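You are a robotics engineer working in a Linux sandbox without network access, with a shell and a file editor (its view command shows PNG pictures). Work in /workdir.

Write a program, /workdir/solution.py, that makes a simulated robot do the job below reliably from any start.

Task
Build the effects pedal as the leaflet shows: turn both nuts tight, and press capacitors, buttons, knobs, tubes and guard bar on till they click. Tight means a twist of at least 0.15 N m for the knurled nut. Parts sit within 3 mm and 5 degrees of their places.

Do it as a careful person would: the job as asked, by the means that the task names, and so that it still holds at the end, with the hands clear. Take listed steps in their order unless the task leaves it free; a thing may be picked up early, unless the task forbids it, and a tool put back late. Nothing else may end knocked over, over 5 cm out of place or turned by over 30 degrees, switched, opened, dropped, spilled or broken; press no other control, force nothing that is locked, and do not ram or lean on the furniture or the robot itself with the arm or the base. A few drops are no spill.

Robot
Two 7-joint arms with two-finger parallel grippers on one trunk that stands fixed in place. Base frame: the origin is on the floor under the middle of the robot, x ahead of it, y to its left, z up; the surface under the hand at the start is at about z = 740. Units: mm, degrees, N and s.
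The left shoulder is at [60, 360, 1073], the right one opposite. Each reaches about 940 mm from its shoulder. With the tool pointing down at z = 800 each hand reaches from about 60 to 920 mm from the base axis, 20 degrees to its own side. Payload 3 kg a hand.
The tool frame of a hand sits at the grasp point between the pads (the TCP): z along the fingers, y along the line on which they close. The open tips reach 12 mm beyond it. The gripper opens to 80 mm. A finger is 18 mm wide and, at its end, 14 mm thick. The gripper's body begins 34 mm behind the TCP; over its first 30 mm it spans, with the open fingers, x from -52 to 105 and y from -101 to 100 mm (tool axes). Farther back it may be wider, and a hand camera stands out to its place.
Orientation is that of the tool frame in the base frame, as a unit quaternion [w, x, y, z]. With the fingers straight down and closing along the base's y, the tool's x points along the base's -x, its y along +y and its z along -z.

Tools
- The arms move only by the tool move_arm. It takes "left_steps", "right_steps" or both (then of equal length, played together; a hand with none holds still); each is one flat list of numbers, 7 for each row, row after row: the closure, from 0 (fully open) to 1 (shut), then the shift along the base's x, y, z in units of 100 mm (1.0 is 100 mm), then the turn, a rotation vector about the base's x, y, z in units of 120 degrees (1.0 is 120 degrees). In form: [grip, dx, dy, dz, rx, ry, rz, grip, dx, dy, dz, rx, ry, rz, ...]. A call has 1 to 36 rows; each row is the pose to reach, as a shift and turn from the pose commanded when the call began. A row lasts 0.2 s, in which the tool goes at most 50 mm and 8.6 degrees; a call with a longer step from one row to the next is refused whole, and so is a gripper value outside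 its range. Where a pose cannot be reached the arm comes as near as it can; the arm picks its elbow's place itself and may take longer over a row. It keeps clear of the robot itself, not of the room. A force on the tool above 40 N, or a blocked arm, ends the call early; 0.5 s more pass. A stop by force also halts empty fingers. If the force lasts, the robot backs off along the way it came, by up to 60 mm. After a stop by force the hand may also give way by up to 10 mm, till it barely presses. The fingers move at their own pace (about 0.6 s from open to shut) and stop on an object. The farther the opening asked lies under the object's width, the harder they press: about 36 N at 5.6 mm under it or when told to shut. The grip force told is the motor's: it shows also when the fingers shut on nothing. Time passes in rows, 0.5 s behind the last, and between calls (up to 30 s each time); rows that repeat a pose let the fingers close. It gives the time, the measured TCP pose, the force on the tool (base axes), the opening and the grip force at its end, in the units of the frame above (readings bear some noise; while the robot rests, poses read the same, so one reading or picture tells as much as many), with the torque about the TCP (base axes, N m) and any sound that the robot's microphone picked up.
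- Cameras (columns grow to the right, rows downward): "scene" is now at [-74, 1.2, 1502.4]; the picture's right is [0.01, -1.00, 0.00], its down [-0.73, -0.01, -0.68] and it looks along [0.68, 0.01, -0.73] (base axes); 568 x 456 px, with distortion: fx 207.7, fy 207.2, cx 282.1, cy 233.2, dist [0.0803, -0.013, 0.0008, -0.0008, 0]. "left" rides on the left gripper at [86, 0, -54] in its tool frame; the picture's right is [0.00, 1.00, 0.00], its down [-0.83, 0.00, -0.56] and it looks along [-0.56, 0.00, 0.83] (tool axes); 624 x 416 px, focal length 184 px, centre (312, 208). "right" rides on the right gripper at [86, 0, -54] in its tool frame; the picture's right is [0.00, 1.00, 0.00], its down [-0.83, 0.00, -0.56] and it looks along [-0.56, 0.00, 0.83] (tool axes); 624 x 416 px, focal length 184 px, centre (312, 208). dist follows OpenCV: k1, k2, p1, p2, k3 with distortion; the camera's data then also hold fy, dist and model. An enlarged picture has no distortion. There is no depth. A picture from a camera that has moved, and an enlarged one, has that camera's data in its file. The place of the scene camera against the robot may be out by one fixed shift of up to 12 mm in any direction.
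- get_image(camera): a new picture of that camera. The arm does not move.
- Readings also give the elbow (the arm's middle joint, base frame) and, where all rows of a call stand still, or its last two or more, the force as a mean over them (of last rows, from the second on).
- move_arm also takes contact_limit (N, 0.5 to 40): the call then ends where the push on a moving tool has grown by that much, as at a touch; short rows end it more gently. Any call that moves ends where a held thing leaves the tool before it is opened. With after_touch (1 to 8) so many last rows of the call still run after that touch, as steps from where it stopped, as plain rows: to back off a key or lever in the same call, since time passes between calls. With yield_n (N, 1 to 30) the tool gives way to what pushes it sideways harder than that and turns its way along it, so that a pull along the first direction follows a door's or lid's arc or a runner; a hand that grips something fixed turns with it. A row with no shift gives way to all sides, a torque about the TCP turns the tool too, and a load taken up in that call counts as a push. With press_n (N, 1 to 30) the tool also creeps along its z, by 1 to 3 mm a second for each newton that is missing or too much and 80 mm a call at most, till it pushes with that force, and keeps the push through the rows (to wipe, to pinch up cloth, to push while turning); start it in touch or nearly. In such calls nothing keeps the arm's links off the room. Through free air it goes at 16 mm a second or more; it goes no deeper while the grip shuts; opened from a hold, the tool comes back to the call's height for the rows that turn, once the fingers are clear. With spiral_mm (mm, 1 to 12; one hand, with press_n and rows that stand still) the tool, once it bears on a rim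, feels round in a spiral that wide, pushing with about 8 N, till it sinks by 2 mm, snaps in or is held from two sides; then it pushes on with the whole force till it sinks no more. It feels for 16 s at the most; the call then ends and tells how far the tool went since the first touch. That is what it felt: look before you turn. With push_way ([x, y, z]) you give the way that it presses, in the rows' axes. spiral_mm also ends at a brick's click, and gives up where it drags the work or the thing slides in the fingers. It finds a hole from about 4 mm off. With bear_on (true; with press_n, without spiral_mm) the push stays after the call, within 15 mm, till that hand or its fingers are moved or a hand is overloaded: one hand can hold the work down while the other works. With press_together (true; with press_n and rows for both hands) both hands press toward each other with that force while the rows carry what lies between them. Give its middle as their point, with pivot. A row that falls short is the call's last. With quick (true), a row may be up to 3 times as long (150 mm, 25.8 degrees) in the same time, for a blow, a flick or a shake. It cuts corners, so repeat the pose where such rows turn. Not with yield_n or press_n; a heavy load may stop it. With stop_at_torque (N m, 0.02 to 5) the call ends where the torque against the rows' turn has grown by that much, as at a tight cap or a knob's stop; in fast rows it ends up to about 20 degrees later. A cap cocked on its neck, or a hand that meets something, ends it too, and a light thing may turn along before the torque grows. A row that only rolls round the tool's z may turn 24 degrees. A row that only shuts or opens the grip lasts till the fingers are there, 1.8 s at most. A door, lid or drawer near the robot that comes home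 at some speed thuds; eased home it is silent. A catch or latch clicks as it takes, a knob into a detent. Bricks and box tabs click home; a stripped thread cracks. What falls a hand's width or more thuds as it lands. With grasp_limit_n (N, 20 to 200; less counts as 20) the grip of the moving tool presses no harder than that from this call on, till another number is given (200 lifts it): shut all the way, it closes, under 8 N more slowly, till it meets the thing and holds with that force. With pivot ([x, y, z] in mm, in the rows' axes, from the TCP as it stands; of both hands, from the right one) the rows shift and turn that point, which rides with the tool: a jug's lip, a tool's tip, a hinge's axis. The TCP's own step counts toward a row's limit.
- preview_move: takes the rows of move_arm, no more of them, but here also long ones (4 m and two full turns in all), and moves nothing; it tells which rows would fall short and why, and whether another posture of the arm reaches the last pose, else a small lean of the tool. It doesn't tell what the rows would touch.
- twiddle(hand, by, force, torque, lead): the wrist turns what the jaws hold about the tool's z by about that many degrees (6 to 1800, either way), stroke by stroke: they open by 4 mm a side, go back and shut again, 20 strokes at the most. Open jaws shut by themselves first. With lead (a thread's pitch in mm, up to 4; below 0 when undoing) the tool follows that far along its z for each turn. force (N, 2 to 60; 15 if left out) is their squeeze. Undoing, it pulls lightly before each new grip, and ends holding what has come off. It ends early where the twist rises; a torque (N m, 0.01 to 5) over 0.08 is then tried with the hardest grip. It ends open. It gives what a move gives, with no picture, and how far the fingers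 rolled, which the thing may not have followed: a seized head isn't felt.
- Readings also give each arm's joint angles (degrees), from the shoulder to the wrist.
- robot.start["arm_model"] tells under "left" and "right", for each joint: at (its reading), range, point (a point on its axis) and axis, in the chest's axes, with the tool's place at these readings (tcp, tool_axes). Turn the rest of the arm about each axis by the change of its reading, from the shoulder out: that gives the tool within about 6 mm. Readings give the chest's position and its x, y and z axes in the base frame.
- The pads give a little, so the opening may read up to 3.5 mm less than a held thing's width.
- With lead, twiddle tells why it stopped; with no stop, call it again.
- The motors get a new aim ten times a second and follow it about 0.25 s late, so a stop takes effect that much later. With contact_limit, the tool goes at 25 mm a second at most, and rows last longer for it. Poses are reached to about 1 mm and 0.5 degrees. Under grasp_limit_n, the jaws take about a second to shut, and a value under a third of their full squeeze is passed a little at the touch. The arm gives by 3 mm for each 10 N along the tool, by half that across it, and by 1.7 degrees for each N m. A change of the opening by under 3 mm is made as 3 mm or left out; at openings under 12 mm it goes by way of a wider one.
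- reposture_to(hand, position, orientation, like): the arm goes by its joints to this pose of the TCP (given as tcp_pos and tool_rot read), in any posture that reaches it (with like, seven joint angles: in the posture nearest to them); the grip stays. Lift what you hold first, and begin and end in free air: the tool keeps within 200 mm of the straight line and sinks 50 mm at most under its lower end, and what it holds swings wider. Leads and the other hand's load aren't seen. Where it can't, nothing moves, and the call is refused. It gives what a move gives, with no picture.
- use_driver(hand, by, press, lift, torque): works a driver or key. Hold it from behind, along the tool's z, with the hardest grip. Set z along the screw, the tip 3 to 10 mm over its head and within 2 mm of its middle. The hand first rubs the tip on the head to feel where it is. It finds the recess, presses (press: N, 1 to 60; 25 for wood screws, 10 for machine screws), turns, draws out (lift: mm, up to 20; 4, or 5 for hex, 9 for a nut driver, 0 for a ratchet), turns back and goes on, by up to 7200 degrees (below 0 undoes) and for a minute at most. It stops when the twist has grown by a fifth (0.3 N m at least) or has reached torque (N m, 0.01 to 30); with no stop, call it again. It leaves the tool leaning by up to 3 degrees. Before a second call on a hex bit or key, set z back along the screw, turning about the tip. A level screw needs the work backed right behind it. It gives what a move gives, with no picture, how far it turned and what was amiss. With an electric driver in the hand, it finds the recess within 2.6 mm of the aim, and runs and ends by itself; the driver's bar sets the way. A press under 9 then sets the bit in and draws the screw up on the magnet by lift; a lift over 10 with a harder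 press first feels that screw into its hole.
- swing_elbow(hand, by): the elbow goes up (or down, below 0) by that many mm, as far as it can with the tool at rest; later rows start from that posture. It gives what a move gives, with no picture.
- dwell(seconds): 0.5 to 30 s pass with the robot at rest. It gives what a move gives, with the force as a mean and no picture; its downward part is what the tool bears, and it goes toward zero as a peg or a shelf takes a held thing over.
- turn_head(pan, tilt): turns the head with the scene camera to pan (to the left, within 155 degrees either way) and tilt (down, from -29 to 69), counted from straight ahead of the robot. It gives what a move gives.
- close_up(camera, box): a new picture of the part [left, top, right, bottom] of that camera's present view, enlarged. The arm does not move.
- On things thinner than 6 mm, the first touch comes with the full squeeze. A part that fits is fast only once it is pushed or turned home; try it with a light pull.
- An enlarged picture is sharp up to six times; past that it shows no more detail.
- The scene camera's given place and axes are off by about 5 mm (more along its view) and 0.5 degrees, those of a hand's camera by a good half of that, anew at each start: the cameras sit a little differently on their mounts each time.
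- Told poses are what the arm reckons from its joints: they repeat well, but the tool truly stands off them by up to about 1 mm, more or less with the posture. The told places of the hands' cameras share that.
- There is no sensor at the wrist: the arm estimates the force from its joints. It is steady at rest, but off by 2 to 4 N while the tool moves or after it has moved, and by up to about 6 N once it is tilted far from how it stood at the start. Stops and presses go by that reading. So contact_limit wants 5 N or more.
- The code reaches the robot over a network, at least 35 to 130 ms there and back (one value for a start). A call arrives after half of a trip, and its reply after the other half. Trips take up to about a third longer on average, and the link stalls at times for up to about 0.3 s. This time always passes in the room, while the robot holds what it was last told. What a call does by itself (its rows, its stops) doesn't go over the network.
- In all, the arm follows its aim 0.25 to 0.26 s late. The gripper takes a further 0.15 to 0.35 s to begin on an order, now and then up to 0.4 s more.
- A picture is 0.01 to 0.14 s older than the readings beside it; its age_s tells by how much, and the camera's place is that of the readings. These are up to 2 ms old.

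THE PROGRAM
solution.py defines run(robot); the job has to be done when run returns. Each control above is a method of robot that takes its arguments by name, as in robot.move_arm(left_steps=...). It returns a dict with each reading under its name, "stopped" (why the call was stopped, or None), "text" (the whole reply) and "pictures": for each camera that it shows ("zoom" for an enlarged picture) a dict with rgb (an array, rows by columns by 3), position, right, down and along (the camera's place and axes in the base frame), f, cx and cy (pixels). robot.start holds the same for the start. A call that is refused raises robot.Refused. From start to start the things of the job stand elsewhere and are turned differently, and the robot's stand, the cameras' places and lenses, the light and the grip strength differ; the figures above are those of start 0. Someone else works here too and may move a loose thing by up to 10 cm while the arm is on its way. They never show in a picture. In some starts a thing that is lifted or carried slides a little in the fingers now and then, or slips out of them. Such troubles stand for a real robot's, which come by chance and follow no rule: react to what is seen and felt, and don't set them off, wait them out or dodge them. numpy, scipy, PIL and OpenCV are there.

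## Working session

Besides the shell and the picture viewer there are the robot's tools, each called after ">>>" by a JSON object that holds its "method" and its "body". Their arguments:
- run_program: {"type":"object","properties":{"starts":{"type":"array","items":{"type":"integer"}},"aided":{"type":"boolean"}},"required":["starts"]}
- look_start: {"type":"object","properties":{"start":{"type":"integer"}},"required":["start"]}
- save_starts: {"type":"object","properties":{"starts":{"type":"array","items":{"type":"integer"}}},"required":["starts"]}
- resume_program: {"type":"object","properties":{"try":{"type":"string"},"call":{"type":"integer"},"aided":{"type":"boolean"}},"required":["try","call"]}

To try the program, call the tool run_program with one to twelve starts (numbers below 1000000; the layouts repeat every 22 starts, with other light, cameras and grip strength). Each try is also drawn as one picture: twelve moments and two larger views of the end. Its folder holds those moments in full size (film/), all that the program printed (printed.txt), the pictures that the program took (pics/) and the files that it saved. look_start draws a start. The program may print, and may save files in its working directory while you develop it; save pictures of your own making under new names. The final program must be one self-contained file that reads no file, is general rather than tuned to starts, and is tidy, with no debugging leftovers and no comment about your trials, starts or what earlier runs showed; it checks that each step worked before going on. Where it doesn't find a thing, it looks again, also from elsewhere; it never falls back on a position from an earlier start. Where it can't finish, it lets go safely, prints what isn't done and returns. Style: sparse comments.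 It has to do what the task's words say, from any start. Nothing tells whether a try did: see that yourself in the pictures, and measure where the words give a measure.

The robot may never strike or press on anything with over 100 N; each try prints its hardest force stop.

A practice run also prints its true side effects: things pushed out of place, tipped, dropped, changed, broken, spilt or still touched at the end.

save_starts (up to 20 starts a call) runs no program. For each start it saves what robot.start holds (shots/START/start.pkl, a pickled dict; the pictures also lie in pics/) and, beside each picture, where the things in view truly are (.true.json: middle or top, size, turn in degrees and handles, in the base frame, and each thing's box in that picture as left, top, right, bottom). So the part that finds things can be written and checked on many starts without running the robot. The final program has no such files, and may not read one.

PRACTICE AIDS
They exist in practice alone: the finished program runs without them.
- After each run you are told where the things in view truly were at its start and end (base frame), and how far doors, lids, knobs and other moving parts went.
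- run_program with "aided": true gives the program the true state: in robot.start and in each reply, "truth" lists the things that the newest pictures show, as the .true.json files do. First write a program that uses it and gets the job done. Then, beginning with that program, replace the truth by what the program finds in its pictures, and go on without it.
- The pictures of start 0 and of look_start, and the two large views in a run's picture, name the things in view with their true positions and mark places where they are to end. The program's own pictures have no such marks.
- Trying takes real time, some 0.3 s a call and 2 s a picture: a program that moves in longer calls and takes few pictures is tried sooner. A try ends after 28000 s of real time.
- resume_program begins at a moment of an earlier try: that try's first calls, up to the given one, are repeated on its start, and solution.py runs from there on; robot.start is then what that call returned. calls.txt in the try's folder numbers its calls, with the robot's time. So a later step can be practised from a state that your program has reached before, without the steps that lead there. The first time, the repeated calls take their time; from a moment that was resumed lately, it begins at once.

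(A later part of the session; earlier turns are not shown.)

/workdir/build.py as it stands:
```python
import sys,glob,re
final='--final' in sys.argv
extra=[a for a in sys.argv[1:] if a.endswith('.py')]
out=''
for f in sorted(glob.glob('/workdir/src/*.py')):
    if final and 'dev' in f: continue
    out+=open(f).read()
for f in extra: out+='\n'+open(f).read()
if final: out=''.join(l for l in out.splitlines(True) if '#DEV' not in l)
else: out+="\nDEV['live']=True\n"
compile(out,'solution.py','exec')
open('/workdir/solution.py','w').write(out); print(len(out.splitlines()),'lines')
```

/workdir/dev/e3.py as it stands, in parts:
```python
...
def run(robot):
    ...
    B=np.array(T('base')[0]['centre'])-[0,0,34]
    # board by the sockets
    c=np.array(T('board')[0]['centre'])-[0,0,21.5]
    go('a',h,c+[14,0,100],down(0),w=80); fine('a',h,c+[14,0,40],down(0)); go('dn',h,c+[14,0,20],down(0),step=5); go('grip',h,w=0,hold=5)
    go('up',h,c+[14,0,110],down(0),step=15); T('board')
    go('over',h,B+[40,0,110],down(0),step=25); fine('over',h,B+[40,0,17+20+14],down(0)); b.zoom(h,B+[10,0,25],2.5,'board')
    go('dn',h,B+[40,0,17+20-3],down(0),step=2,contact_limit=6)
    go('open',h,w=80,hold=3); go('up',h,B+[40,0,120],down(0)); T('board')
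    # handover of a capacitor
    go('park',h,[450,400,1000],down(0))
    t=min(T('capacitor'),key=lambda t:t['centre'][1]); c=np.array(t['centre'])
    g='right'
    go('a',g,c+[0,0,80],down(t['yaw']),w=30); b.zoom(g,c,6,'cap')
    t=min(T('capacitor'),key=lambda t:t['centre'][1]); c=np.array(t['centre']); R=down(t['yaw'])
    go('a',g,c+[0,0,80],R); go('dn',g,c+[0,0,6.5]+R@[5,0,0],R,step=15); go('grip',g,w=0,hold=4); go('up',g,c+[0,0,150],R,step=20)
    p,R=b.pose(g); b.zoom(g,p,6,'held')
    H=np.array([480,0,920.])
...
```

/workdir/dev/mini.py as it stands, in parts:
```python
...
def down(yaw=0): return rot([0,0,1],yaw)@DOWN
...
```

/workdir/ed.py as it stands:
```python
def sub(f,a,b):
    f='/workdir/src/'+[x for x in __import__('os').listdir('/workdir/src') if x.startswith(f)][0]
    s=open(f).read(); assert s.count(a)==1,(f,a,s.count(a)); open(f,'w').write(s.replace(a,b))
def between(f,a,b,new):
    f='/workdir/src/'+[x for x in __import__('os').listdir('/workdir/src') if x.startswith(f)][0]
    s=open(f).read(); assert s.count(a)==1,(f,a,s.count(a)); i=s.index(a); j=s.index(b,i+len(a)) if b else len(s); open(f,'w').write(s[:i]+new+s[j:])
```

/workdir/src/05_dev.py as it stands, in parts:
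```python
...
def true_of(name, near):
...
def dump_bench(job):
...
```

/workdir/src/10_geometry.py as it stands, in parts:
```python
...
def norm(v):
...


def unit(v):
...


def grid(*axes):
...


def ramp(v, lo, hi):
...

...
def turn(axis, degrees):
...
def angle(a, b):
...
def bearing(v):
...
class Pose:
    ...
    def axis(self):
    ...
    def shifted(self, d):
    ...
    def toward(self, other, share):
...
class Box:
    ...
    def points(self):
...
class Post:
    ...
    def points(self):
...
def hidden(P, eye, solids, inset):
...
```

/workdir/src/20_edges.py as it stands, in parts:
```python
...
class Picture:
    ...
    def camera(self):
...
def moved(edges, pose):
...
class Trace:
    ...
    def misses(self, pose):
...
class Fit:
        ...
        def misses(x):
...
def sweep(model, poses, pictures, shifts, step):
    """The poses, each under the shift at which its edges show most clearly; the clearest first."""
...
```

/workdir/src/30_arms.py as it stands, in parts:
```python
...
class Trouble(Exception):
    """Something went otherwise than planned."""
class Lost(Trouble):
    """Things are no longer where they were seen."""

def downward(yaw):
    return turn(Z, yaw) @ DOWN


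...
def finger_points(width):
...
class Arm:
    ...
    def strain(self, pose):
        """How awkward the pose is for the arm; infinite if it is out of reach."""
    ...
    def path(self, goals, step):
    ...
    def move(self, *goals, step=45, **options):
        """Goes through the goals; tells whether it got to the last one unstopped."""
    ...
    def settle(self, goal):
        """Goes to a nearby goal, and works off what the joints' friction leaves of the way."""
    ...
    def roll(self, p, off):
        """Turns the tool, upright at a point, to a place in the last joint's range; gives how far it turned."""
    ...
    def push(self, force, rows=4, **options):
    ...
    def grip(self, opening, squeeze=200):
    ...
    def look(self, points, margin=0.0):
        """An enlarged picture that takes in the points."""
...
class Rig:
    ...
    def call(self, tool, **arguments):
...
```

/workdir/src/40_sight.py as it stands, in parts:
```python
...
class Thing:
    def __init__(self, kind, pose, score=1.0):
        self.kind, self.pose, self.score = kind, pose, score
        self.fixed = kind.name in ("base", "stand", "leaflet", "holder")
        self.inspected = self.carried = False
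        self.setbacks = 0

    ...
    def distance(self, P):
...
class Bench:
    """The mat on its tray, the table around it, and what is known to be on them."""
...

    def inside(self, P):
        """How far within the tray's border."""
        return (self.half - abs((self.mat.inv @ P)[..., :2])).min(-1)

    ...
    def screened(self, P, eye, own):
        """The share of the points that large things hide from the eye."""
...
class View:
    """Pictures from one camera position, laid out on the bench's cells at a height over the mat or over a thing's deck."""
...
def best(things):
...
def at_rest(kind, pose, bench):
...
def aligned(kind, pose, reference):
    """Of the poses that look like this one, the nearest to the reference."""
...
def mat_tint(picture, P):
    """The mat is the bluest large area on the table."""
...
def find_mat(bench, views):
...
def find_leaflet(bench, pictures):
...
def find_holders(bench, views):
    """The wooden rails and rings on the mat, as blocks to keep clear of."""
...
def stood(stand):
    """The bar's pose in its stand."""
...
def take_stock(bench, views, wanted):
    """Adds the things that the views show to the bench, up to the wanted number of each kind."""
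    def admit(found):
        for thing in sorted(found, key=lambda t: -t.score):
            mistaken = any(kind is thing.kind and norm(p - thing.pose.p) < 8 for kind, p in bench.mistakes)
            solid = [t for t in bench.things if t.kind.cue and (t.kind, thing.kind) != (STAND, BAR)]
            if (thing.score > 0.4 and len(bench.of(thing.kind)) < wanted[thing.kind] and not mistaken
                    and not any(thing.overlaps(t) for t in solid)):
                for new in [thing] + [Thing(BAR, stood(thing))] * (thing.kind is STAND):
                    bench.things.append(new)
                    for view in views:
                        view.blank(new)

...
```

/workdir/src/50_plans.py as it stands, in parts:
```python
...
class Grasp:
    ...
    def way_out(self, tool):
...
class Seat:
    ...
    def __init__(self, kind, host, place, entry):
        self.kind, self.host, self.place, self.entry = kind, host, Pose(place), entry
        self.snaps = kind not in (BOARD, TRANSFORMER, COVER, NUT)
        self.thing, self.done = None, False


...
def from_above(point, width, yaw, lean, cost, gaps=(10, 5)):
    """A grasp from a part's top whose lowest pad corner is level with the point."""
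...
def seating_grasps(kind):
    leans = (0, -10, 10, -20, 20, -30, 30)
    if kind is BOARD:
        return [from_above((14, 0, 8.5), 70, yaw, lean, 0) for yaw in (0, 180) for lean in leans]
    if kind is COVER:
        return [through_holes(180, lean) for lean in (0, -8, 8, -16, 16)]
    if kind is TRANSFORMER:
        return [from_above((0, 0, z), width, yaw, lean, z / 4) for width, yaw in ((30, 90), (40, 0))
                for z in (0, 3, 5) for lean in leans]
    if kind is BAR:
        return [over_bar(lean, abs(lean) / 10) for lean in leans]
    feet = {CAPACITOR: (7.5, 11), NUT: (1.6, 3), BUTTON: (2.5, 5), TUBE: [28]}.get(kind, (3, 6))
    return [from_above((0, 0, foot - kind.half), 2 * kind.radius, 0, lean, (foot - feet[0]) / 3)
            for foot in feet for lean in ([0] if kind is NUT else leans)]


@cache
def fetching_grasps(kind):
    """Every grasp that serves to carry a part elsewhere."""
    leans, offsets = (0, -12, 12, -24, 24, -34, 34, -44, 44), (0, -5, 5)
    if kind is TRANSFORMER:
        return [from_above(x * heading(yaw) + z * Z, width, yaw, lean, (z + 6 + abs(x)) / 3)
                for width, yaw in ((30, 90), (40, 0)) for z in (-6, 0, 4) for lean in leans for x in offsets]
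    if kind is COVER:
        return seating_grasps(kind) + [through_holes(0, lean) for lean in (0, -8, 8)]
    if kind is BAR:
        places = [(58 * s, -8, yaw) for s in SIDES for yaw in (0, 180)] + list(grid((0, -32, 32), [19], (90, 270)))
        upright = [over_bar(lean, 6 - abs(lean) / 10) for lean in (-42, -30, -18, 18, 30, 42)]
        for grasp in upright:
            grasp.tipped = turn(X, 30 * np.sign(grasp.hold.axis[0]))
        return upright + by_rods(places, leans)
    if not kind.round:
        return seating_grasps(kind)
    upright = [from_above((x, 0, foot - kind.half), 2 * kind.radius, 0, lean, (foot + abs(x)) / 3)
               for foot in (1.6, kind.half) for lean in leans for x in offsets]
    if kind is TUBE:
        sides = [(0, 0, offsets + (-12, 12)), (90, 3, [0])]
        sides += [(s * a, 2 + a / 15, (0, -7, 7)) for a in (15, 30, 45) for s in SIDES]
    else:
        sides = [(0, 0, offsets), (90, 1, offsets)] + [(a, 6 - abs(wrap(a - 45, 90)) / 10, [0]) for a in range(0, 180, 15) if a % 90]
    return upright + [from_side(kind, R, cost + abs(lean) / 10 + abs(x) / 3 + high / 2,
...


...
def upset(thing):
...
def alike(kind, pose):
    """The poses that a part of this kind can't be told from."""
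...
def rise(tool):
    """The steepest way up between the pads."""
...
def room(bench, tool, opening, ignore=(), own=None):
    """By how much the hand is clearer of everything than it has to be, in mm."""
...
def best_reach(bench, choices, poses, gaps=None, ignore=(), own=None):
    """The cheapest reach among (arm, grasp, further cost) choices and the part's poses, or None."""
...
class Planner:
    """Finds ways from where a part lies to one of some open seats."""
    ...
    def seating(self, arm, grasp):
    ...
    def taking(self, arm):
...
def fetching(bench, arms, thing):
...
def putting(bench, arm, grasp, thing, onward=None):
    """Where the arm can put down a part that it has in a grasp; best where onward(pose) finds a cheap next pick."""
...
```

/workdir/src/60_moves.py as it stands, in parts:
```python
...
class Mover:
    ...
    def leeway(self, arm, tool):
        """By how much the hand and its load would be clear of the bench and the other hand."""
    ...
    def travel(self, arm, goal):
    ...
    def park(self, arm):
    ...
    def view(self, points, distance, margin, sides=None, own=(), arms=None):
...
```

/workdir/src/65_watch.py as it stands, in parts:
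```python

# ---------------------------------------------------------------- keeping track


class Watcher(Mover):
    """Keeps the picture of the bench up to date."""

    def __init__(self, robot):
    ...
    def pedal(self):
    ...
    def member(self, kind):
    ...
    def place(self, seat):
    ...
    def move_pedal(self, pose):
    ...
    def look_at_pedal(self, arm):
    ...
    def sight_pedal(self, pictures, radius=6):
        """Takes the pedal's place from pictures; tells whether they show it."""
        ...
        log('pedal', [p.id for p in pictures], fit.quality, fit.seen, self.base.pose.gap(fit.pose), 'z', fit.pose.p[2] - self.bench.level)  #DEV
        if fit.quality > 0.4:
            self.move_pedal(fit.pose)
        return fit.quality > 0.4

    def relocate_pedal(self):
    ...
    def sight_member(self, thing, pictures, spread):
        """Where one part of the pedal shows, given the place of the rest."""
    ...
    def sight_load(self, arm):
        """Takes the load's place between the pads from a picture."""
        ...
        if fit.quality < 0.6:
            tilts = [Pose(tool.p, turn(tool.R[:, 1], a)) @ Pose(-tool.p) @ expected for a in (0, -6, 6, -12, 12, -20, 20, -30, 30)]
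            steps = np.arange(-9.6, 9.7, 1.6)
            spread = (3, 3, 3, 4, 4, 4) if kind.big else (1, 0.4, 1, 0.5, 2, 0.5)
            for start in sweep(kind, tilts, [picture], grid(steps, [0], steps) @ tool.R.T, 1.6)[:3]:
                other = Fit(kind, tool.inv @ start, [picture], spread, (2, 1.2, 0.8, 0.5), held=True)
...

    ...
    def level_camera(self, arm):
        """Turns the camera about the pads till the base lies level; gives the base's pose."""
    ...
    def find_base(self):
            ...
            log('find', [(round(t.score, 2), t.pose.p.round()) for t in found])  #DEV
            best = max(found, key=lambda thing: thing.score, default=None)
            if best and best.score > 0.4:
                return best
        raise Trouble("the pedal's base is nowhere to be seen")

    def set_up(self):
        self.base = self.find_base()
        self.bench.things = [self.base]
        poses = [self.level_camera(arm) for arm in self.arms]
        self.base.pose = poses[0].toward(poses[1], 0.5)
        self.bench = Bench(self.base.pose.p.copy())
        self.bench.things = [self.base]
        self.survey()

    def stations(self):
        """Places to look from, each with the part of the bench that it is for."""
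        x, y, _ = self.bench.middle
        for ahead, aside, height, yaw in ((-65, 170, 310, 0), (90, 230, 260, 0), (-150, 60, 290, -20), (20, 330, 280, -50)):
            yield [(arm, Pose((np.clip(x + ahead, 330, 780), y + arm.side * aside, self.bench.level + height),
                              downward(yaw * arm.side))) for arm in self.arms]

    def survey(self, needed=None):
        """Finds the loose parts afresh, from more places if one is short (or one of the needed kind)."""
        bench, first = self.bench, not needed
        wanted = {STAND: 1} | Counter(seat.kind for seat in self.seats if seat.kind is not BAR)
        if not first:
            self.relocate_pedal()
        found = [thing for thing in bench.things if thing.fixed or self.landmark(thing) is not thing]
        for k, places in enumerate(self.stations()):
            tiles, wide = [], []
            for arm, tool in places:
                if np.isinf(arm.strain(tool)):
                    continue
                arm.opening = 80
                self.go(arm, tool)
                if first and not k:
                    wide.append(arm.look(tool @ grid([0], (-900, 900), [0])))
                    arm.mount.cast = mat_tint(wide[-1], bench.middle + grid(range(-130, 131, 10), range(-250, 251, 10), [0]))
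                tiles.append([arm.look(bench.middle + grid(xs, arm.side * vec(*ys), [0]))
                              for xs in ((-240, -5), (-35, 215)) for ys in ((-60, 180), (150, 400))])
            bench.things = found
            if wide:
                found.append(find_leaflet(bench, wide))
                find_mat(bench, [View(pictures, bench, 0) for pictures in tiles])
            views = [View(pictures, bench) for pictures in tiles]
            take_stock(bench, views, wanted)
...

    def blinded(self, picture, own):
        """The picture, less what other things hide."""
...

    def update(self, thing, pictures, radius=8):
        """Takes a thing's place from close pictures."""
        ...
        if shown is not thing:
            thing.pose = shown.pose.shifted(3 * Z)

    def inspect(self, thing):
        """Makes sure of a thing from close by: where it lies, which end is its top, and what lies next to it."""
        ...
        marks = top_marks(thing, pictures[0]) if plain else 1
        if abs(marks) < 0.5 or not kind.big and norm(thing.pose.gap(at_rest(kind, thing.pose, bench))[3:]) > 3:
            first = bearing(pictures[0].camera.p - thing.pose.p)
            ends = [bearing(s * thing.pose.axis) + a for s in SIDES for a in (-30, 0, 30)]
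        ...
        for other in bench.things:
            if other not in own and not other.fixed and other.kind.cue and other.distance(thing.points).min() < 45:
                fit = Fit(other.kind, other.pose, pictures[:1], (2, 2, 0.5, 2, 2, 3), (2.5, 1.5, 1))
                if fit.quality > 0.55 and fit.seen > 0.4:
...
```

```bash
cd /workdir; cat > /tmp/e7.py <<'E'
import sys; sys.path.insert(0,'/workdir')
from ed import *
sub('30','''def downward(yaw):''','''class Stuck(Exception):
    """The job can't be finished."""


def downward(yaw):''')
sub('65','''# ---------------------------------------------------------------- keeping track

''','''# ---------------------------------------------------------------- keeping track

# Places for the hands to look from: ahead of the pedal, to its side, above it, and their yaw.
STATIONS = ((-65, 170, 310, 0), (90, 230, 260, 0), (-150, 60, 290, -20), (20, 330, 280, -50))

''')
sub('65','''        if fit.quality > 0.4:
            self.move_pedal(fit.pose)
        return fit.quality > 0.4
''','''        if fit.quality > 0.4:
            self.move_pedal(fit.pose)
        return fit.quality > 0.4 or radius < 18 and self.sight_pedal(pictures, 18)
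''')
sub('65','''            tilts = [Pose(tool.p,''','''            swung = [Pose(tool.p,''')
sub('65','sweep(kind, tilts, [picture]','sweep(kind, swung, [picture]')
sub('65','''            best = max(found, key=lambda thing: thing.score, default=None)
            if best and best.score > 0.4:
                return best
''','''            if found and best(found).score > 0.4:
                return best(found)
''')
between('65','    def set_up(self):','    def blinded','''    def set_up(self):
        """Finds the pedal's base, learns the cameras from it, and maps the bench around it."""
        self.base = self.find_base()
        self.bench.things = [self.base]
        poses = [self.level_camera(arm) for arm in self.arms]
        self.base.pose = poses[0].toward(poses[1], 0.5)
        self.bench = bench = Bench(self.base.pose.p.copy())
        bench.things, tiles, wide = [self.base], [], []
        for arm, pictures in self.overview(*STATIONS[0]):
            tiles.append(pictures)
            wide.append(arm.look(arm.pose @ grid([0], (-900, 900), [0])))
            arm.mount.cast = mat_tint(wide[-1], bench.middle + grid(range(-130, 131, 10), range(-250, 251, 10), [0]))
        bench.things.append(find_leaflet(bench, wide))
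        find_mat(bench, [View(pictures, bench, 0) for pictures in tiles])
        views = [View(pictures, bench) for pictures in tiles]
        wanted = {STAND: 1} | Counter(seat.kind for seat in self.seats if seat.kind is not BAR)
        take_stock(bench, views, wanted)
        bench.things += find_holders(bench, views)
        self.search(wanted, wanted, STATIONS[1:])

    def overview(self, ahead, aside, height, yaw):
        """Each arm with its pictures of its half of the bench."""
        x, y, z = middle = self.bench.middle
        for arm in self.arms:
            tool = Pose((np.clip(x + ahead, 330, 780), y + arm.side * aside, z + height), downward(yaw * arm.side))
            if np.isfinite(arm.strain(tool)):
                arm.opening = 80
                self.go(arm, tool)
                yield arm, [arm.look(middle + grid(xs, arm.side * vec(*ys), [0]))
                            for xs in ((-240, -5), (-35, 215)) for ys in ((-60, 180), (150, 400))]

    def rounds(self, stations):
        """Views of the bench from one place after another; in between, views on and around the pedal."""
        for k, station in enumerate(stations):
            yield [View(pictures, self.bench) for _, pictures in self.overview(*station)]
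            for side in (180, 90, 270, 0) if k == 1 else ():
                pictures = [self.view(self.outline, 210, 45, [side], self.pedal)]
                top = [thing for thing in self.pedal if thing.kind.deck][-1]
                yield [View(pictures, self.bench), View(pictures, self.bench, on=top)]

    def search(self, wanted, needed, stations):
        """Looks for the wanted things till those of the needed kinds are all found."""
        rounds = self.rounds(stations)
        log('stock', *[f'{t.kind.name[:5]} {t.score:.2f} {t.pose.p.round()}' for t in self.bench.things if not t.fixed])  #DEV
        while any(len(self.bench.of(kind)) < wanted[kind] for kind in needed):
            views = next(rounds, None)
            if views is None:
                return self.bench.mistakes.clear()
            take_stock(self.bench, views, wanted)
            log('stock', *[f'{t.kind.name[:5]} {t.score:.2f} {t.pose.p.round()}' for t in self.bench.things if not t.fixed])  #DEV

    def survey(self, needed):
        """Finds the pedal and the loose parts afresh, above all those of one kind."""
        self.relocate_pedal()
        wanted = {STAND: 1} | Counter(seat.kind for seat in self.seats if seat.kind is not BAR or needed is BAR)
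        self.bench.things = [thing for thing in self.bench.things if thing.fixed or thing.kind not in wanted]
        self.search(wanted, [needed], STATIONS)

    def landmark(self, thing):
        """What shows best where a thing is: for the bar its stand, as long as it is in there."""
        stands = self.bench.of(STAND) if thing.kind is BAR and thing.pose.axis[2] > 0.9 else []
        return next((stand for stand in stands if norm(stood(stand).p - thing.pose.p) < 12), thing)

''')
sub('65','thing.pose = shown.pose.shifted(3 * Z)','thing.pose = stood(shown)')
sub('65','''        if abs(marks) < 0.5 or not kind.big and norm(thing.pose.gap(at_rest(kind, thing.pose, bench))[3:]) > 3:
''','''        tilted = norm(thing.pose.gap(at_rest(kind, thing.pose, bench))[3:]) > (8 if kind.big else 3)
        if abs(marks) < 0.5 or (tilted or kind is BAR) and own[1] is thing:
''')
sub('65','''            if other not in own and not other.fixed and other.kind.cue and other.distance(thing.points).min() < 45:
''','''            if other not in own and not other.fixed and other.kind is not BAR and other.distance(thing.points).min() < 45:
''')
sub('40','''    if kind is BOARD:
        return loose
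''','''    if kind in (BOARD, BAR):
        return loose
''')
sub('40','''            solid = [t for t in bench.things if t.kind.cue and (t.kind, thing.kind) != (STAND, BAR)]
''','''            solid = [t for t in bench.things if t.kind.cue and (t.kind, thing.kind) != (STAND, BAR)]
''')
E
python /tmp/e7.py; cat > src/70_job.py <<'E'


# ---------------------------------------------------------------- handling parts


class Handler(Watcher):
    """Picks parts up, passes them from hand to hand and puts them down."""

    def lower(self, arm, goal, way):
        """Goes gently along a way to the goal; gives how far short of it a touch stopped the hand."""
        arm.move(goal, step=3, contact_limit=7)
        return float((goal.p - arm.pose.p) @ way)

    def take(self, arm, thing, grasp):
        opening = arm.opening
        width = arm.grip(0)
        if not grasp.least < width < grasp.width + 3:
            if width < 3:
                self.bench.mistakes.append((thing.kind, thing.pose.p))
            arm.grip(opening)
            raise Lost(f"the fingers shut at {width:.0f} mm on the {thing.kind.name}")
        arm.load, arm.grasp, arm.in_hand = thing, grasp, arm.pose.inv @ thing.pose
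        arm.in_hand.p[1] -= (arm.in_hand @ grasp.hold.p)[1]

    def let_go(self, arm, gap):
        thing, arm.load = arm.load, None
        thing.pose = arm.pose @ arm.in_hand
        self.bench.things.append(thing)
        arm.grip(arm.grasp.width + (4 if arm.grasp.in_holes else gap))

    def pick(self, thing, reach):
        arm, up = reach.arm, reach.grasp.way_out(reach.tool)
        arm.opening = reach.opening
        self.go(arm, reach.tool.shifted(HOVER * up))
        before = thing.pose
        shown = self.landmark(thing)
        if self.bench.screened(shown.points, arm.pose @ EYE, [thing, shown]) < 0.3:
            self.update(thing, [arm.look(shown.points, 10)], 6)
        if norm(before.gap(thing.pose)[:3]) > 7 or norm(before.gap(thing.pose)[3:]) > 12:
            raise Trouble(f"the {thing.kind.name} has moved")
        tool = thing.pose @ before.inv @ reach.tool
        clear = min(HOVER, thing.bounds[1][2] - (tool @ finger_points(0))[:, 2].min() + 4)
        if reach.grasp.in_holes:
            clear = 10
        arm.move(tool.shifted(HOVER * up), step=10)
        arm.settle(tool.shifted(clear * up))
        short = self.lower(arm, tool, -up)
        log('pick', thing.kind.name, arm.name, 'short', short, arm.pose.gap(tool))  #DEV
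        if short > 3:
            arm.failures.append(reach.tool)
            raise Trouble(f"the fingers met something beside the {thing.kind.name}")
        self.take(arm, thing, reach.grasp)
        self.bench.things.remove(thing)
        arm.origin, up = arm.pose @ arm.in_hand, up if shown is thing else Z
        arm.move(arm.pose.shifted(10 * up), step=5)
        arm.move(tool.shifted(HOVER * up), step=12)

    def put_down(self, arm, pose):
        thing = arm.load
        self.go(arm, pose.shifted(HOVER * Z) @ arm.in_hand.inv)
        self.sight_load(arm)
        tool = pose @ arm.in_hand.inv
        arm.settle(tool.shifted(12 * Z))
        self.lower(arm, tool.shifted(-0.8 * Z), -Z)
        self.let_go(arm, 8)
        if arm.grasp.tipped is not None and pose is not arm.origin:
            thing.pose = at_rest(thing.kind, thing.pose, self.bench)
        thing.inspected = False
        arm.move(arm.pose.shifted(HOVER * arm.grasp.way_out(arm.pose)), step=12)

    def carry(self, thing, onward=None, bench=None):
        """Moves a part to a better place, if there is a way to; tells whether there was."""
        reach = fetching(self.bench, self.arms, thing)
        spot = reach and putting(bench or self.bench, reach.arm, reach.grasp, thing, None if upset(thing) else onward)
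        log('CARRY', thing.kind.name, reach and (reach.arm.name, round(float(reach.cost), 1), reach.opening, round(angle(reach.tool.axis, -Z))), 'to', spot and spot.pose.p)  #DEV
        if spot:
            self.pick(thing, reach)
            self.put_down(reach.arm, spot.pose)
            thing.carried = True
        return bool(spot)

    def hand_over(self, giver, grasp):
        """The giver holds the part out aslant, beside the pedal, and the other hand takes it by its top."""
        taker, thing = self.rig.other(giver), giver.load
        y = self.base.pose.p[1]
        centre = vec(590, y - 150 * np.sign(y), self.bench.level + 140)
        yaw = 0 if thing.kind is BAR else 90 * giver.side
        wanted = Pose(centre, turn(X, 45 * giver.side) @ downward(yaw)) @ grasp.hold.inv
        self.go(giver, min((wanted @ Pose(R=turn(Z, a)) @ giver.grasp.hold for a in (0, 180)), key=lambda t: t.axis[2]))
        self.sight_load(giver)
        thing.pose = aligned(thing.kind, giver.pose @ giver.in_hand, wanted)
        out, depth = thing.pose.axis, 18 if thing.kind is BAR else thing.kind.half
        taker.opening = grasp.width + 14
        self.travel(taker, (thing.pose @ grasp.hold).shifted((depth + 72) * out))
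        try:
            taker.move((thing.pose @ grasp.hold).shifted((depth + 22) * out), step=15)
            picture = taker.look(thing.points, 8)
            fit = Fit(thing.kind, thing.pose, [picture], (1.5, 1.5, 1.5, 1, 1, 1), (3, 2, 1.2, 0.8, 0.5))
            log('handover', picture.id, fit.quality, fit.seen, thing.pose.gap(fit.pose), true_of(thing.kind.name, fit.pose.p))  #DEV
            if fit.quality > 0.35:
                thing.pose = aligned(thing.kind, fit.pose, thing.pose)
            tool = thing.pose @ grasp.hold
            taker.settle(tool.shifted((depth + 3) * out))
            self.lower(taker, tool, -out)
            taker.settle(tool)
            self.take(taker, thing, grasp)
        except Trouble:
            taker.move(taker.pose.shifted(70 * out), step=15)
            raise
        giver.load = None
        taker.origin = next((stood(stand) for stand in self.bench.of(STAND) if thing.kind is BAR), None)
        giver.grip(giver.grasp.width + 14)
        giver.move(giver.pose.shifted(-70 * giver.pose.axis), step=20)
        self.park(giver)
        return taker

    def free_hands(self):
        """Lifts the hands clear, and puts down what they hold."""
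        for arm in self.arms:
            if room(self.bench, arm.pose, arm.width) < 10:
                way = arm.grasp.way_out(arm.pose) if arm.grasp else rise(arm.pose)
                arm.move(arm.pose.shifted(HOVER * way), step=10)
        for arm in self.arms:
            if arm.load:
                spot = putting(self.bench, arm, arm.grasp, arm.load)
                if not spot and not arm.origin:
                    raise Trouble(f"there is no place for the {arm.load.kind.name}")
                if not spot and arm.load.kind is BAR:
                    arm.origin = min(alike(BAR, arm.origin), key=lambda pose: arm.strain(pose @ arm.in_hand.inv))
                self.put_down(arm, spot.pose if spot else arm.origin)


# ---------------------------------------------------------------- fitting parts

TORQUE = 0.3
RUN_DOWN = 2050


class Fitter(Handler):
    """Takes a held part into its seat and makes it fast."""

    def planner(self, kind):
        seats = [self.place(seat) for seat in self.seats if seat.kind is kind and not seat.thing]
        return Planner(self.bench, self.arms, kind, seats)

    @property
    def clicked(self):
        return "snap" in self.rig.heard or "click" in self.rig.heard

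    def peek(self, arm, tool, target):
        """A pose near the tool's from which the camera looks down past the load onto the target."""
        back = -unit(tool.R[:, 0] * vec(1, 1, 0))
        P, options = target + grid((-30, 0, 30), (-30, 0, 30), [0]), []
        for shift, height in grid((0, 30, 60, 90, 120, 150), (30, 60, 90, 130)):
            pose = tool.shifted(shift * back + height * Z)
            eye = pose @ EYE
            load = pose @ arm.in_hand
            cost = (arm.strain(pose) + angle(eye - target, Z) / 10 + norm(pose.p - tool.p) / 50
                    + 10 * hidden(load.inv @ P, load.inv @ eye, arm.load.kind.solids, -3).mean()
                    + 10 * np.mean((P - eye) @ back < -0.15 * (eye[2] - target[2])))
            options.append((cost + 20 * ramp(self.leeway(arm, pose), 12, 4), pose))
        return min(options, key=lambda option: option[0])[1]

    def line_up(self, arm):
        """Brings the load just over a seat; gives that seat and how the part is turned in it."""
        kind = arm.load.kind
        reach = self.planner(kind).seating(arm, arm.grasp)
        if not reach:
            raise Trouble(f"the {arm.name} hand can't bring the {kind.name} to its place")
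        seat = min((s for s in self.seats if s.kind is kind and not s.thing), key=lambda s: norm(self.place(s).p - reach.pose.p))
        attitude = self.place(seat).inv @ reach.pose

        def over():
            return (self.place(seat) @ attitude).shifted((seat.entry + 12) * Z) @ arm.in_hand.inv

        self.go(arm, self.peek(arm, over(), self.place(seat).p))
        pictures = [self.look_at_pedal(arm)]
        if not self.sight_pedal(pictures):
            raise Lost("the pedal is not where it was")
        self.sight_load(arm)
        self.travel(arm, over())
        self.sight_load(arm)
        if kind is not COVER:
            pictures.append(self.look_at_pedal(arm))
            if not self.sight_pedal(pictures, 0):
                raise Lost("the pedal is not where it was")
        host = self.member(seat.host)
        fit = self.sight_member(host, pictures, (0.5, 0.5, 0.05, 0.02, 0.02, 0.3))
        if fit.quality > 0.5:
            host.pose = fit.pose
        return seat, attitude

    def insert(self, arm, seat, tool):
        """Lowers the load into its seat, feeling round where it rests on a rim; tells whether it went in."""
        def above():
            return arm.pose.p[2] - tool.p[2]

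        play = 8.5 if seat.kind is NUT else 2.5
        arm.settle(tool.shifted((seat.entry + 2.5) * Z))
        self.rig.heard = ""
        self.lower(arm, tool.shifted(-3 * Z), -Z)
        log('lower', seat.kind.name, arm.pose.p - tool.p, self.clicked)  #DEV
        if seat.snaps and not self.clicked:
            arm.push(10)
            log('pressed', 10, arm.pose.p - tool.p, self.clicked)  #DEV
        before = np.inf
        while not self.clicked and play < above() < before - 1.5:
            before = above()
            DEV['tag'] = 'rim'; arm.look(self.place(seat).p, 30 if not seat.kind.big else 80)  #DEV
            arm.push(12, spiral_mm=3)
            log('SPIRAL', arm.pose.p - tool.p, self.clicked)  #DEV
        for force in (20, 30):
            if seat.snaps and not self.clicked and above() > -4:
                arm.push(force)
                log('pressed', force, arm.pose.p - tool.p, self.clicked)  #DEV
        dragged = (arm.pose.p - tool.p) * vec(1, 1, 0)
        if norm(dragged) > 2.5:
            self.move_pedal(self.base.pose.shifted(dragged))
        return self.clicked or -4 < above() < play

    def seat_load(self, arm):
        """Brings the load into a seat and lets go of it; gives that seat."""
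        thing = arm.load
        for _ in range(3):
            seat, attitude = self.line_up(arm)
            try:
                inserted = self.insert(arm, seat, self.place(seat) @ attitude @ arm.in_hand.inv)
            except Lost as slip:
                thing.pose = (self.place(seat) @ attitude).shifted(0.6 * seat.entry * Z)
                self.bench.things.append(thing)
                raise Trouble(str(slip)) from slip
            if inserted:
                self.let_go(arm, 10 if thing.kind is NUT else 4.4)
                thing.pose, thing.fixed, seat.thing = self.place(seat) @ attitude, True, thing
                return seat
            log('RETRY')  #DEV
            arm.move(arm.pose.shifted((seat.entry + 10) * Z), step=6)
        raise Trouble(f"the {thing.kind.name} does not go into its place")

    def run_down(self, arm, p):
        """Spins the nut under the hand most of the way down its thread, with a light grip."""
        opening, left = arm.opening, RUN_DOWN
        while left > 30:
            arm.roll(p + 1.8 * Z, 130)
            arm.grip(0, squeeze=20)
            stroke = -arm.roll(p + 1.1 * Z, max(-130, 130 - left))
            log('nut stroke', stroke, arm.width, arm.pose.p - p, arm.force)  #DEV
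            arm.grip(opening)
            left -= max(stroke, 60)

    def tighten(self, arm, p):
        """Turns the nut under the hand till the twist reaches the torque; tells whether it did."""
        for _ in range(4):
            arm.move(Pose((*arm.pose.p[:2], p[2] + 1.5), arm.pose.R), step=3)
            reply = self.rig.call("twiddle", hand=arm.name, by=480, lead=1, torque=TORQUE)
            log('nut above', (arm.pose.p - p), arm.width)  #DEV
            arm.opening = arm.width
            if "torque asked" in reply["text"]:
                return True
        return False

    def press_home(self, arm, tool):
        """Presses a part that stands in its seat with the shut fingertips; tells whether it clicked."""
        self.rig.heard = ""
        self.lower(arm, tool.shifted(-5 * Z), -Z)
        for force in (20, 30):
            if not self.clicked:
                arm.push(force)
        log('PRESS HOME', arm.pose.p - tool.p, self.clicked)  #DEV
        return self.clicked

    def shown_at(self, thing, arm, sides):
        """The pose in which pictures show a part that has just been let go, or None if it is not about its seat."""
        pictures = [self.look_at_pedal(arm)]
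        for aside in (0, *sides):
            if aside:
                side = bearing(pictures[0].camera.p - thing.pose.p) + aside
                pictures.append(self.view(self.outline, 190, 4, [side], self.pedal))
            if self.sight_pedal(pictures):
                fit = self.sight_member(thing, pictures, (0.7, 0.7, 4, 2, 2, 2))
                if fit.quality > 0.45:
                    return fit.pose
        return None

    def check(self, arm, seat, fast):
        """Lifts the hand off a part, and judges it by its looks and by whether it felt fast."""
        thing = seat.thing
        arm.move(arm.pose.shifted((HOVER + 20) * arm.grasp.way_out(arm.pose)), step=12)
        DEV['tag'] = 'done'  #DEV
        clicked = seat.snaps and fast
        shown = self.shown_at(thing, arm, () if clicked else (70, -70))
        off = shown and thing.pose.gap(shown)
        there = shown and norm(off[:3]) < 2.5 and norm(off[3:]) < 3
        seat.done = clicked or there and (fast or seat.snaps and seat.tries > 0 and off[2] < 1)
        seat.tries += 1
        log('DONE' if seat.done else 'NOT DONE', thing.kind.name, true_of(thing.kind.name, thing.pose.p), 't', DEV['t'])  #DEV
        if seat.done and not seat.snaps and thing.kind is not NUT:
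            thing.pose = shown
        started = shown and norm(off[:2]) < 2.5 and norm(off[3:]) < 6 and (seat.snaps and seat.tries < 2 or thing.kind is NUT)
        if not seat.done and not started:
            thing.pose, thing.fixed, seat.thing, seat.tries = shown or thing.pose, False, None, 0
            raise Trouble(f"the {thing.kind.name} does not sit in its place")

    def mount(self, arm):
        seat = self.seat_load(arm)
        fast = self.clicked or not seat.snaps
        if seat.kind is NUT:
            p = vec(*arm.pose.p[:2], (seat.thing.pose @ arm.grasp.hold).p[2])
            self.run_down(arm, p)
            fast = self.tighten(arm, p)
        self.check(arm, seat, fast)

    def finish(self, seat):
        """Goes back to a part that is in its seat but not yet fast."""
        thing = seat.thing
        grasps = seating_grasps(NUT)[:1] if seat.kind is NUT else pressing_grasps(seat.kind)
        reach = best_reach(self.bench, [(arm, grasp, grasp.cost) for arm in self.arms for grasp in grasps],
                           alike(seat.kind, thing.pose), own=thing)
        if not reach:
            raise Trouble(f"no hand gets at the {seat.kind.name}")
        arm, hold = reach.arm, thing.pose.inv @ reach.tool
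        arm.grasp, arm.opening = reach.grasp, reach.opening
        self.go(arm, reach.tool.shifted(HOVER * Z))
        if not self.sight_pedal([self.look_at_pedal(arm)]):
            raise Lost("the pedal is not where it was")
        tool = thing.pose @ hold
        arm.settle(tool.shifted((seat.entry + 3) * Z))
        if seat.kind is NUT:
            fast = self.lower(arm, tool.shifted(1.5 * Z), -Z) < 3 and self.tighten(arm, tool.p)
        else:
            fast = self.press_home(arm, tool)
        self.check(arm, seat, fast)


# ---------------------------------------------------------------- the job


class Job(Fitter):
    """Works through the leaflet, and gets over what comes between."""

    def __init__(self, robot):
        super().__init__(robot)
        self.current, self.misses = None, Counter()

    def loose(self, kind):
        return [thing for thing in self.bench.of(kind) if not thing.fixed]

    def advance(self, kind):
        """Takes one part of a kind a stage further, if one is left: to its seat, or to where it can be taken for it."""
        seats = [seat for seat in self.seats if seat.kind is kind and not seat.done]
        started = next((seat for seat in seats if seat.thing), None)
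        if started:
            self.finish(started)
        elif seats:
            self.bring(kind)
        return bool(seats)

    def bring(self, kind):
        if not self.loose(kind):
            self.misses[kind] += 1
            raise (Lost if self.misses[kind] < 3 else Stuck)(f"no {kind.name} is to be found")
        planner = self.planner(kind)
        thing = self.current = min(self.loose(kind), key=lambda t: t.setbacks - t.score - t.inspected / 2)
        if not thing.inspected:
            self.inspect(thing)
        reach = planner.pick(thing, thing.pose)
        log('PLAN', kind.name, thing.pose.p, reach and (reach.arm.name, round(float(reach.cost), 1), reach.opening), 't', DEV['t'])  #DEV
        awkward = not reach or reach.cost > 14 and not thing.carried and kind is not BAR
        if awkward and self.carry(thing, lambda pose: planner.pick(thing, pose)):
            return
        if not reach:
            return self.make_room(thing)
        arm, lying = reach.arm, planner.lying(thing.pose)
        self.pick(thing, reach)
        if lying:
            arm = self.hand_over(arm, planner.taking(self.rig.other(arm)).grasp)
        self.mount(arm)

    def make_room(self, thing):
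        """Moves away a neighbour that keeps the hands from a part."""
        def gap(other):
            return other.distance(thing.points).min()

        def in_the_way(others):
            return fetching(self.bench.with_things(t for t in self.bench.things if t not in others), self.arms, thing)

        near = sorted((t for t in self.bench.things if t is not thing and not t.fixed and gap(t) < 100), key=gap)
        if near and in_the_way(near):
            other = self.current = next((t for t in near if in_the_way([t])), near[0])
            self.inspect(other)
            if self.carry(other):
                return
        raise Trouble(f"there is no way to take the {thing.kind.name}")

    def grown(self, thing):
        """The bench with the pedal as it will be when it is the part's turn, and a little nearer to the part."""
        things = [t for t in self.bench.things if t not in self.pedal and (t.fixed or t.kind.round or t.kind is BAR)]
        hosts = {BASE: self.base.pose.shifted(4 * unit((thing.pose.p - self.base.pose.p) * vec(1, 1, 0)))}
        things.append(Thing(BASE, hosts[BASE]))
        for seat in self.seats[:max(k for k, s in enumerate(self.seats) if s.kind is thing.kind)]:
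            hosts[seat.kind] = hosts[seat.host] @ seat.place
            things.append(Thing(seat.kind, hosts[seat.kind]))
        return self.bench.with_things(things)

    def clear_around(self):
        """Moves away a small part that the hands couldn't get at once the pedal has grown; tells whether there was one."""
        for thing in [t for t in self.bench.things if t.kind.round and not t.fixed and not t.cleared and t.setbacks < 2]:
            grown = self.grown(thing)
            reach = self.base.distance(thing.points).min() > 100 or fetching(grown, self.arms, thing)
            if not reach or reach is not True and reach.cost > 12:
                log('CLEAR', thing.kind.name, thing.pose.p, reach and reach.cost)  #DEV
                self.current = thing
                self.inspect(thing)
                self.carry(thing, bench=grown.with_things({*grown.things, *self.bench.things}))
                thing.cleared = True
                return True
            thing.cleared = True
        return False

    def persist(self, step, kind, tries):
        """Repeats a step while it finds work. After a trouble frees the hands, and looks round if things have moved."""
        stale = None
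        for _ in range(tries):
            self.current = None
            try:
                self.free_hands()
                if stale:
                    self.survey(stale)
                    stale = None
                if not step():
                    return True
            except Trouble as trouble:
                log('TROUBLE', trouble)  #DEV
                if isinstance(trouble, Lost):
                    stale = self.current.kind if self.current else stale or kind
                if self.current:
                    self.current.setbacks, self.current.inspected = self.current.setbacks + 1, False
        return False

    def work(self):
        if not self.persist(self.set_up, None, 3):
            raise Stuck("the pedal's base is not to be found")
        dump_bench(self)  #DEV
        for kind, count in Counter(seat.kind for seat in self.seats).items():
            if kind in (BOARD, COVER):
                self.persist(self.clear_around, kind, 10)
            if not self.persist(lambda: self.advance(kind), kind, 6 + 7 * count):
                raise Stuck(f"the {kind.name} could not be fitted")

    def withdraw(self):
        self.persist(lambda: False, None, 3)
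        for arm in self.arms:
            if arm.load:
                continue
            self.park(arm)


def run(robot):
    job = Job(robot)
    DEV['job'] = job  #DEV
    try:
        job.work()
    except Stuck as reason:
        print("Stopped:", reason)
    job.withdraw()
    missing = [seat.kind.name for seat in job.seats if not seat.done]
    print("Not done: " + ", ".join(missing) if missing else "The pedal is built.")
E
cat > /tmp/e8.py <<'E'
import sys; sys.path.insert(0,'/workdir')
from ed import *
sub('40','''        self.inspected = self.carried = False
''','''        self.inspected = self.carried = self.cleared = False
''')
sub('40','''    def inside(self, P):''','''    def with_things(self, things):
        bench = copy(self)
        bench.things = list(things)
        return bench

    def inside(self, P):''')
sub('50','''        self.thing, self.done = None, False
''','''        self.thing, self.done, self.tries = None, False, 0
''')
sub('50','''@cache
def fetching_grasps''','''@cache
def pressing_grasps(kind):
    """The shut fingertips on a part's top."""
    top = kind.points[:, 2].max() + 1.5
    return [from_above((0, 0, top), 0, 90, lean, 0, [0]) for lean in (0, -10, 10, -20, 20, -30, 30)]


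@cache
def fetching_grasps''')
E
python /tmp/e8.py; python build.py
```

```text
2393 lines
```

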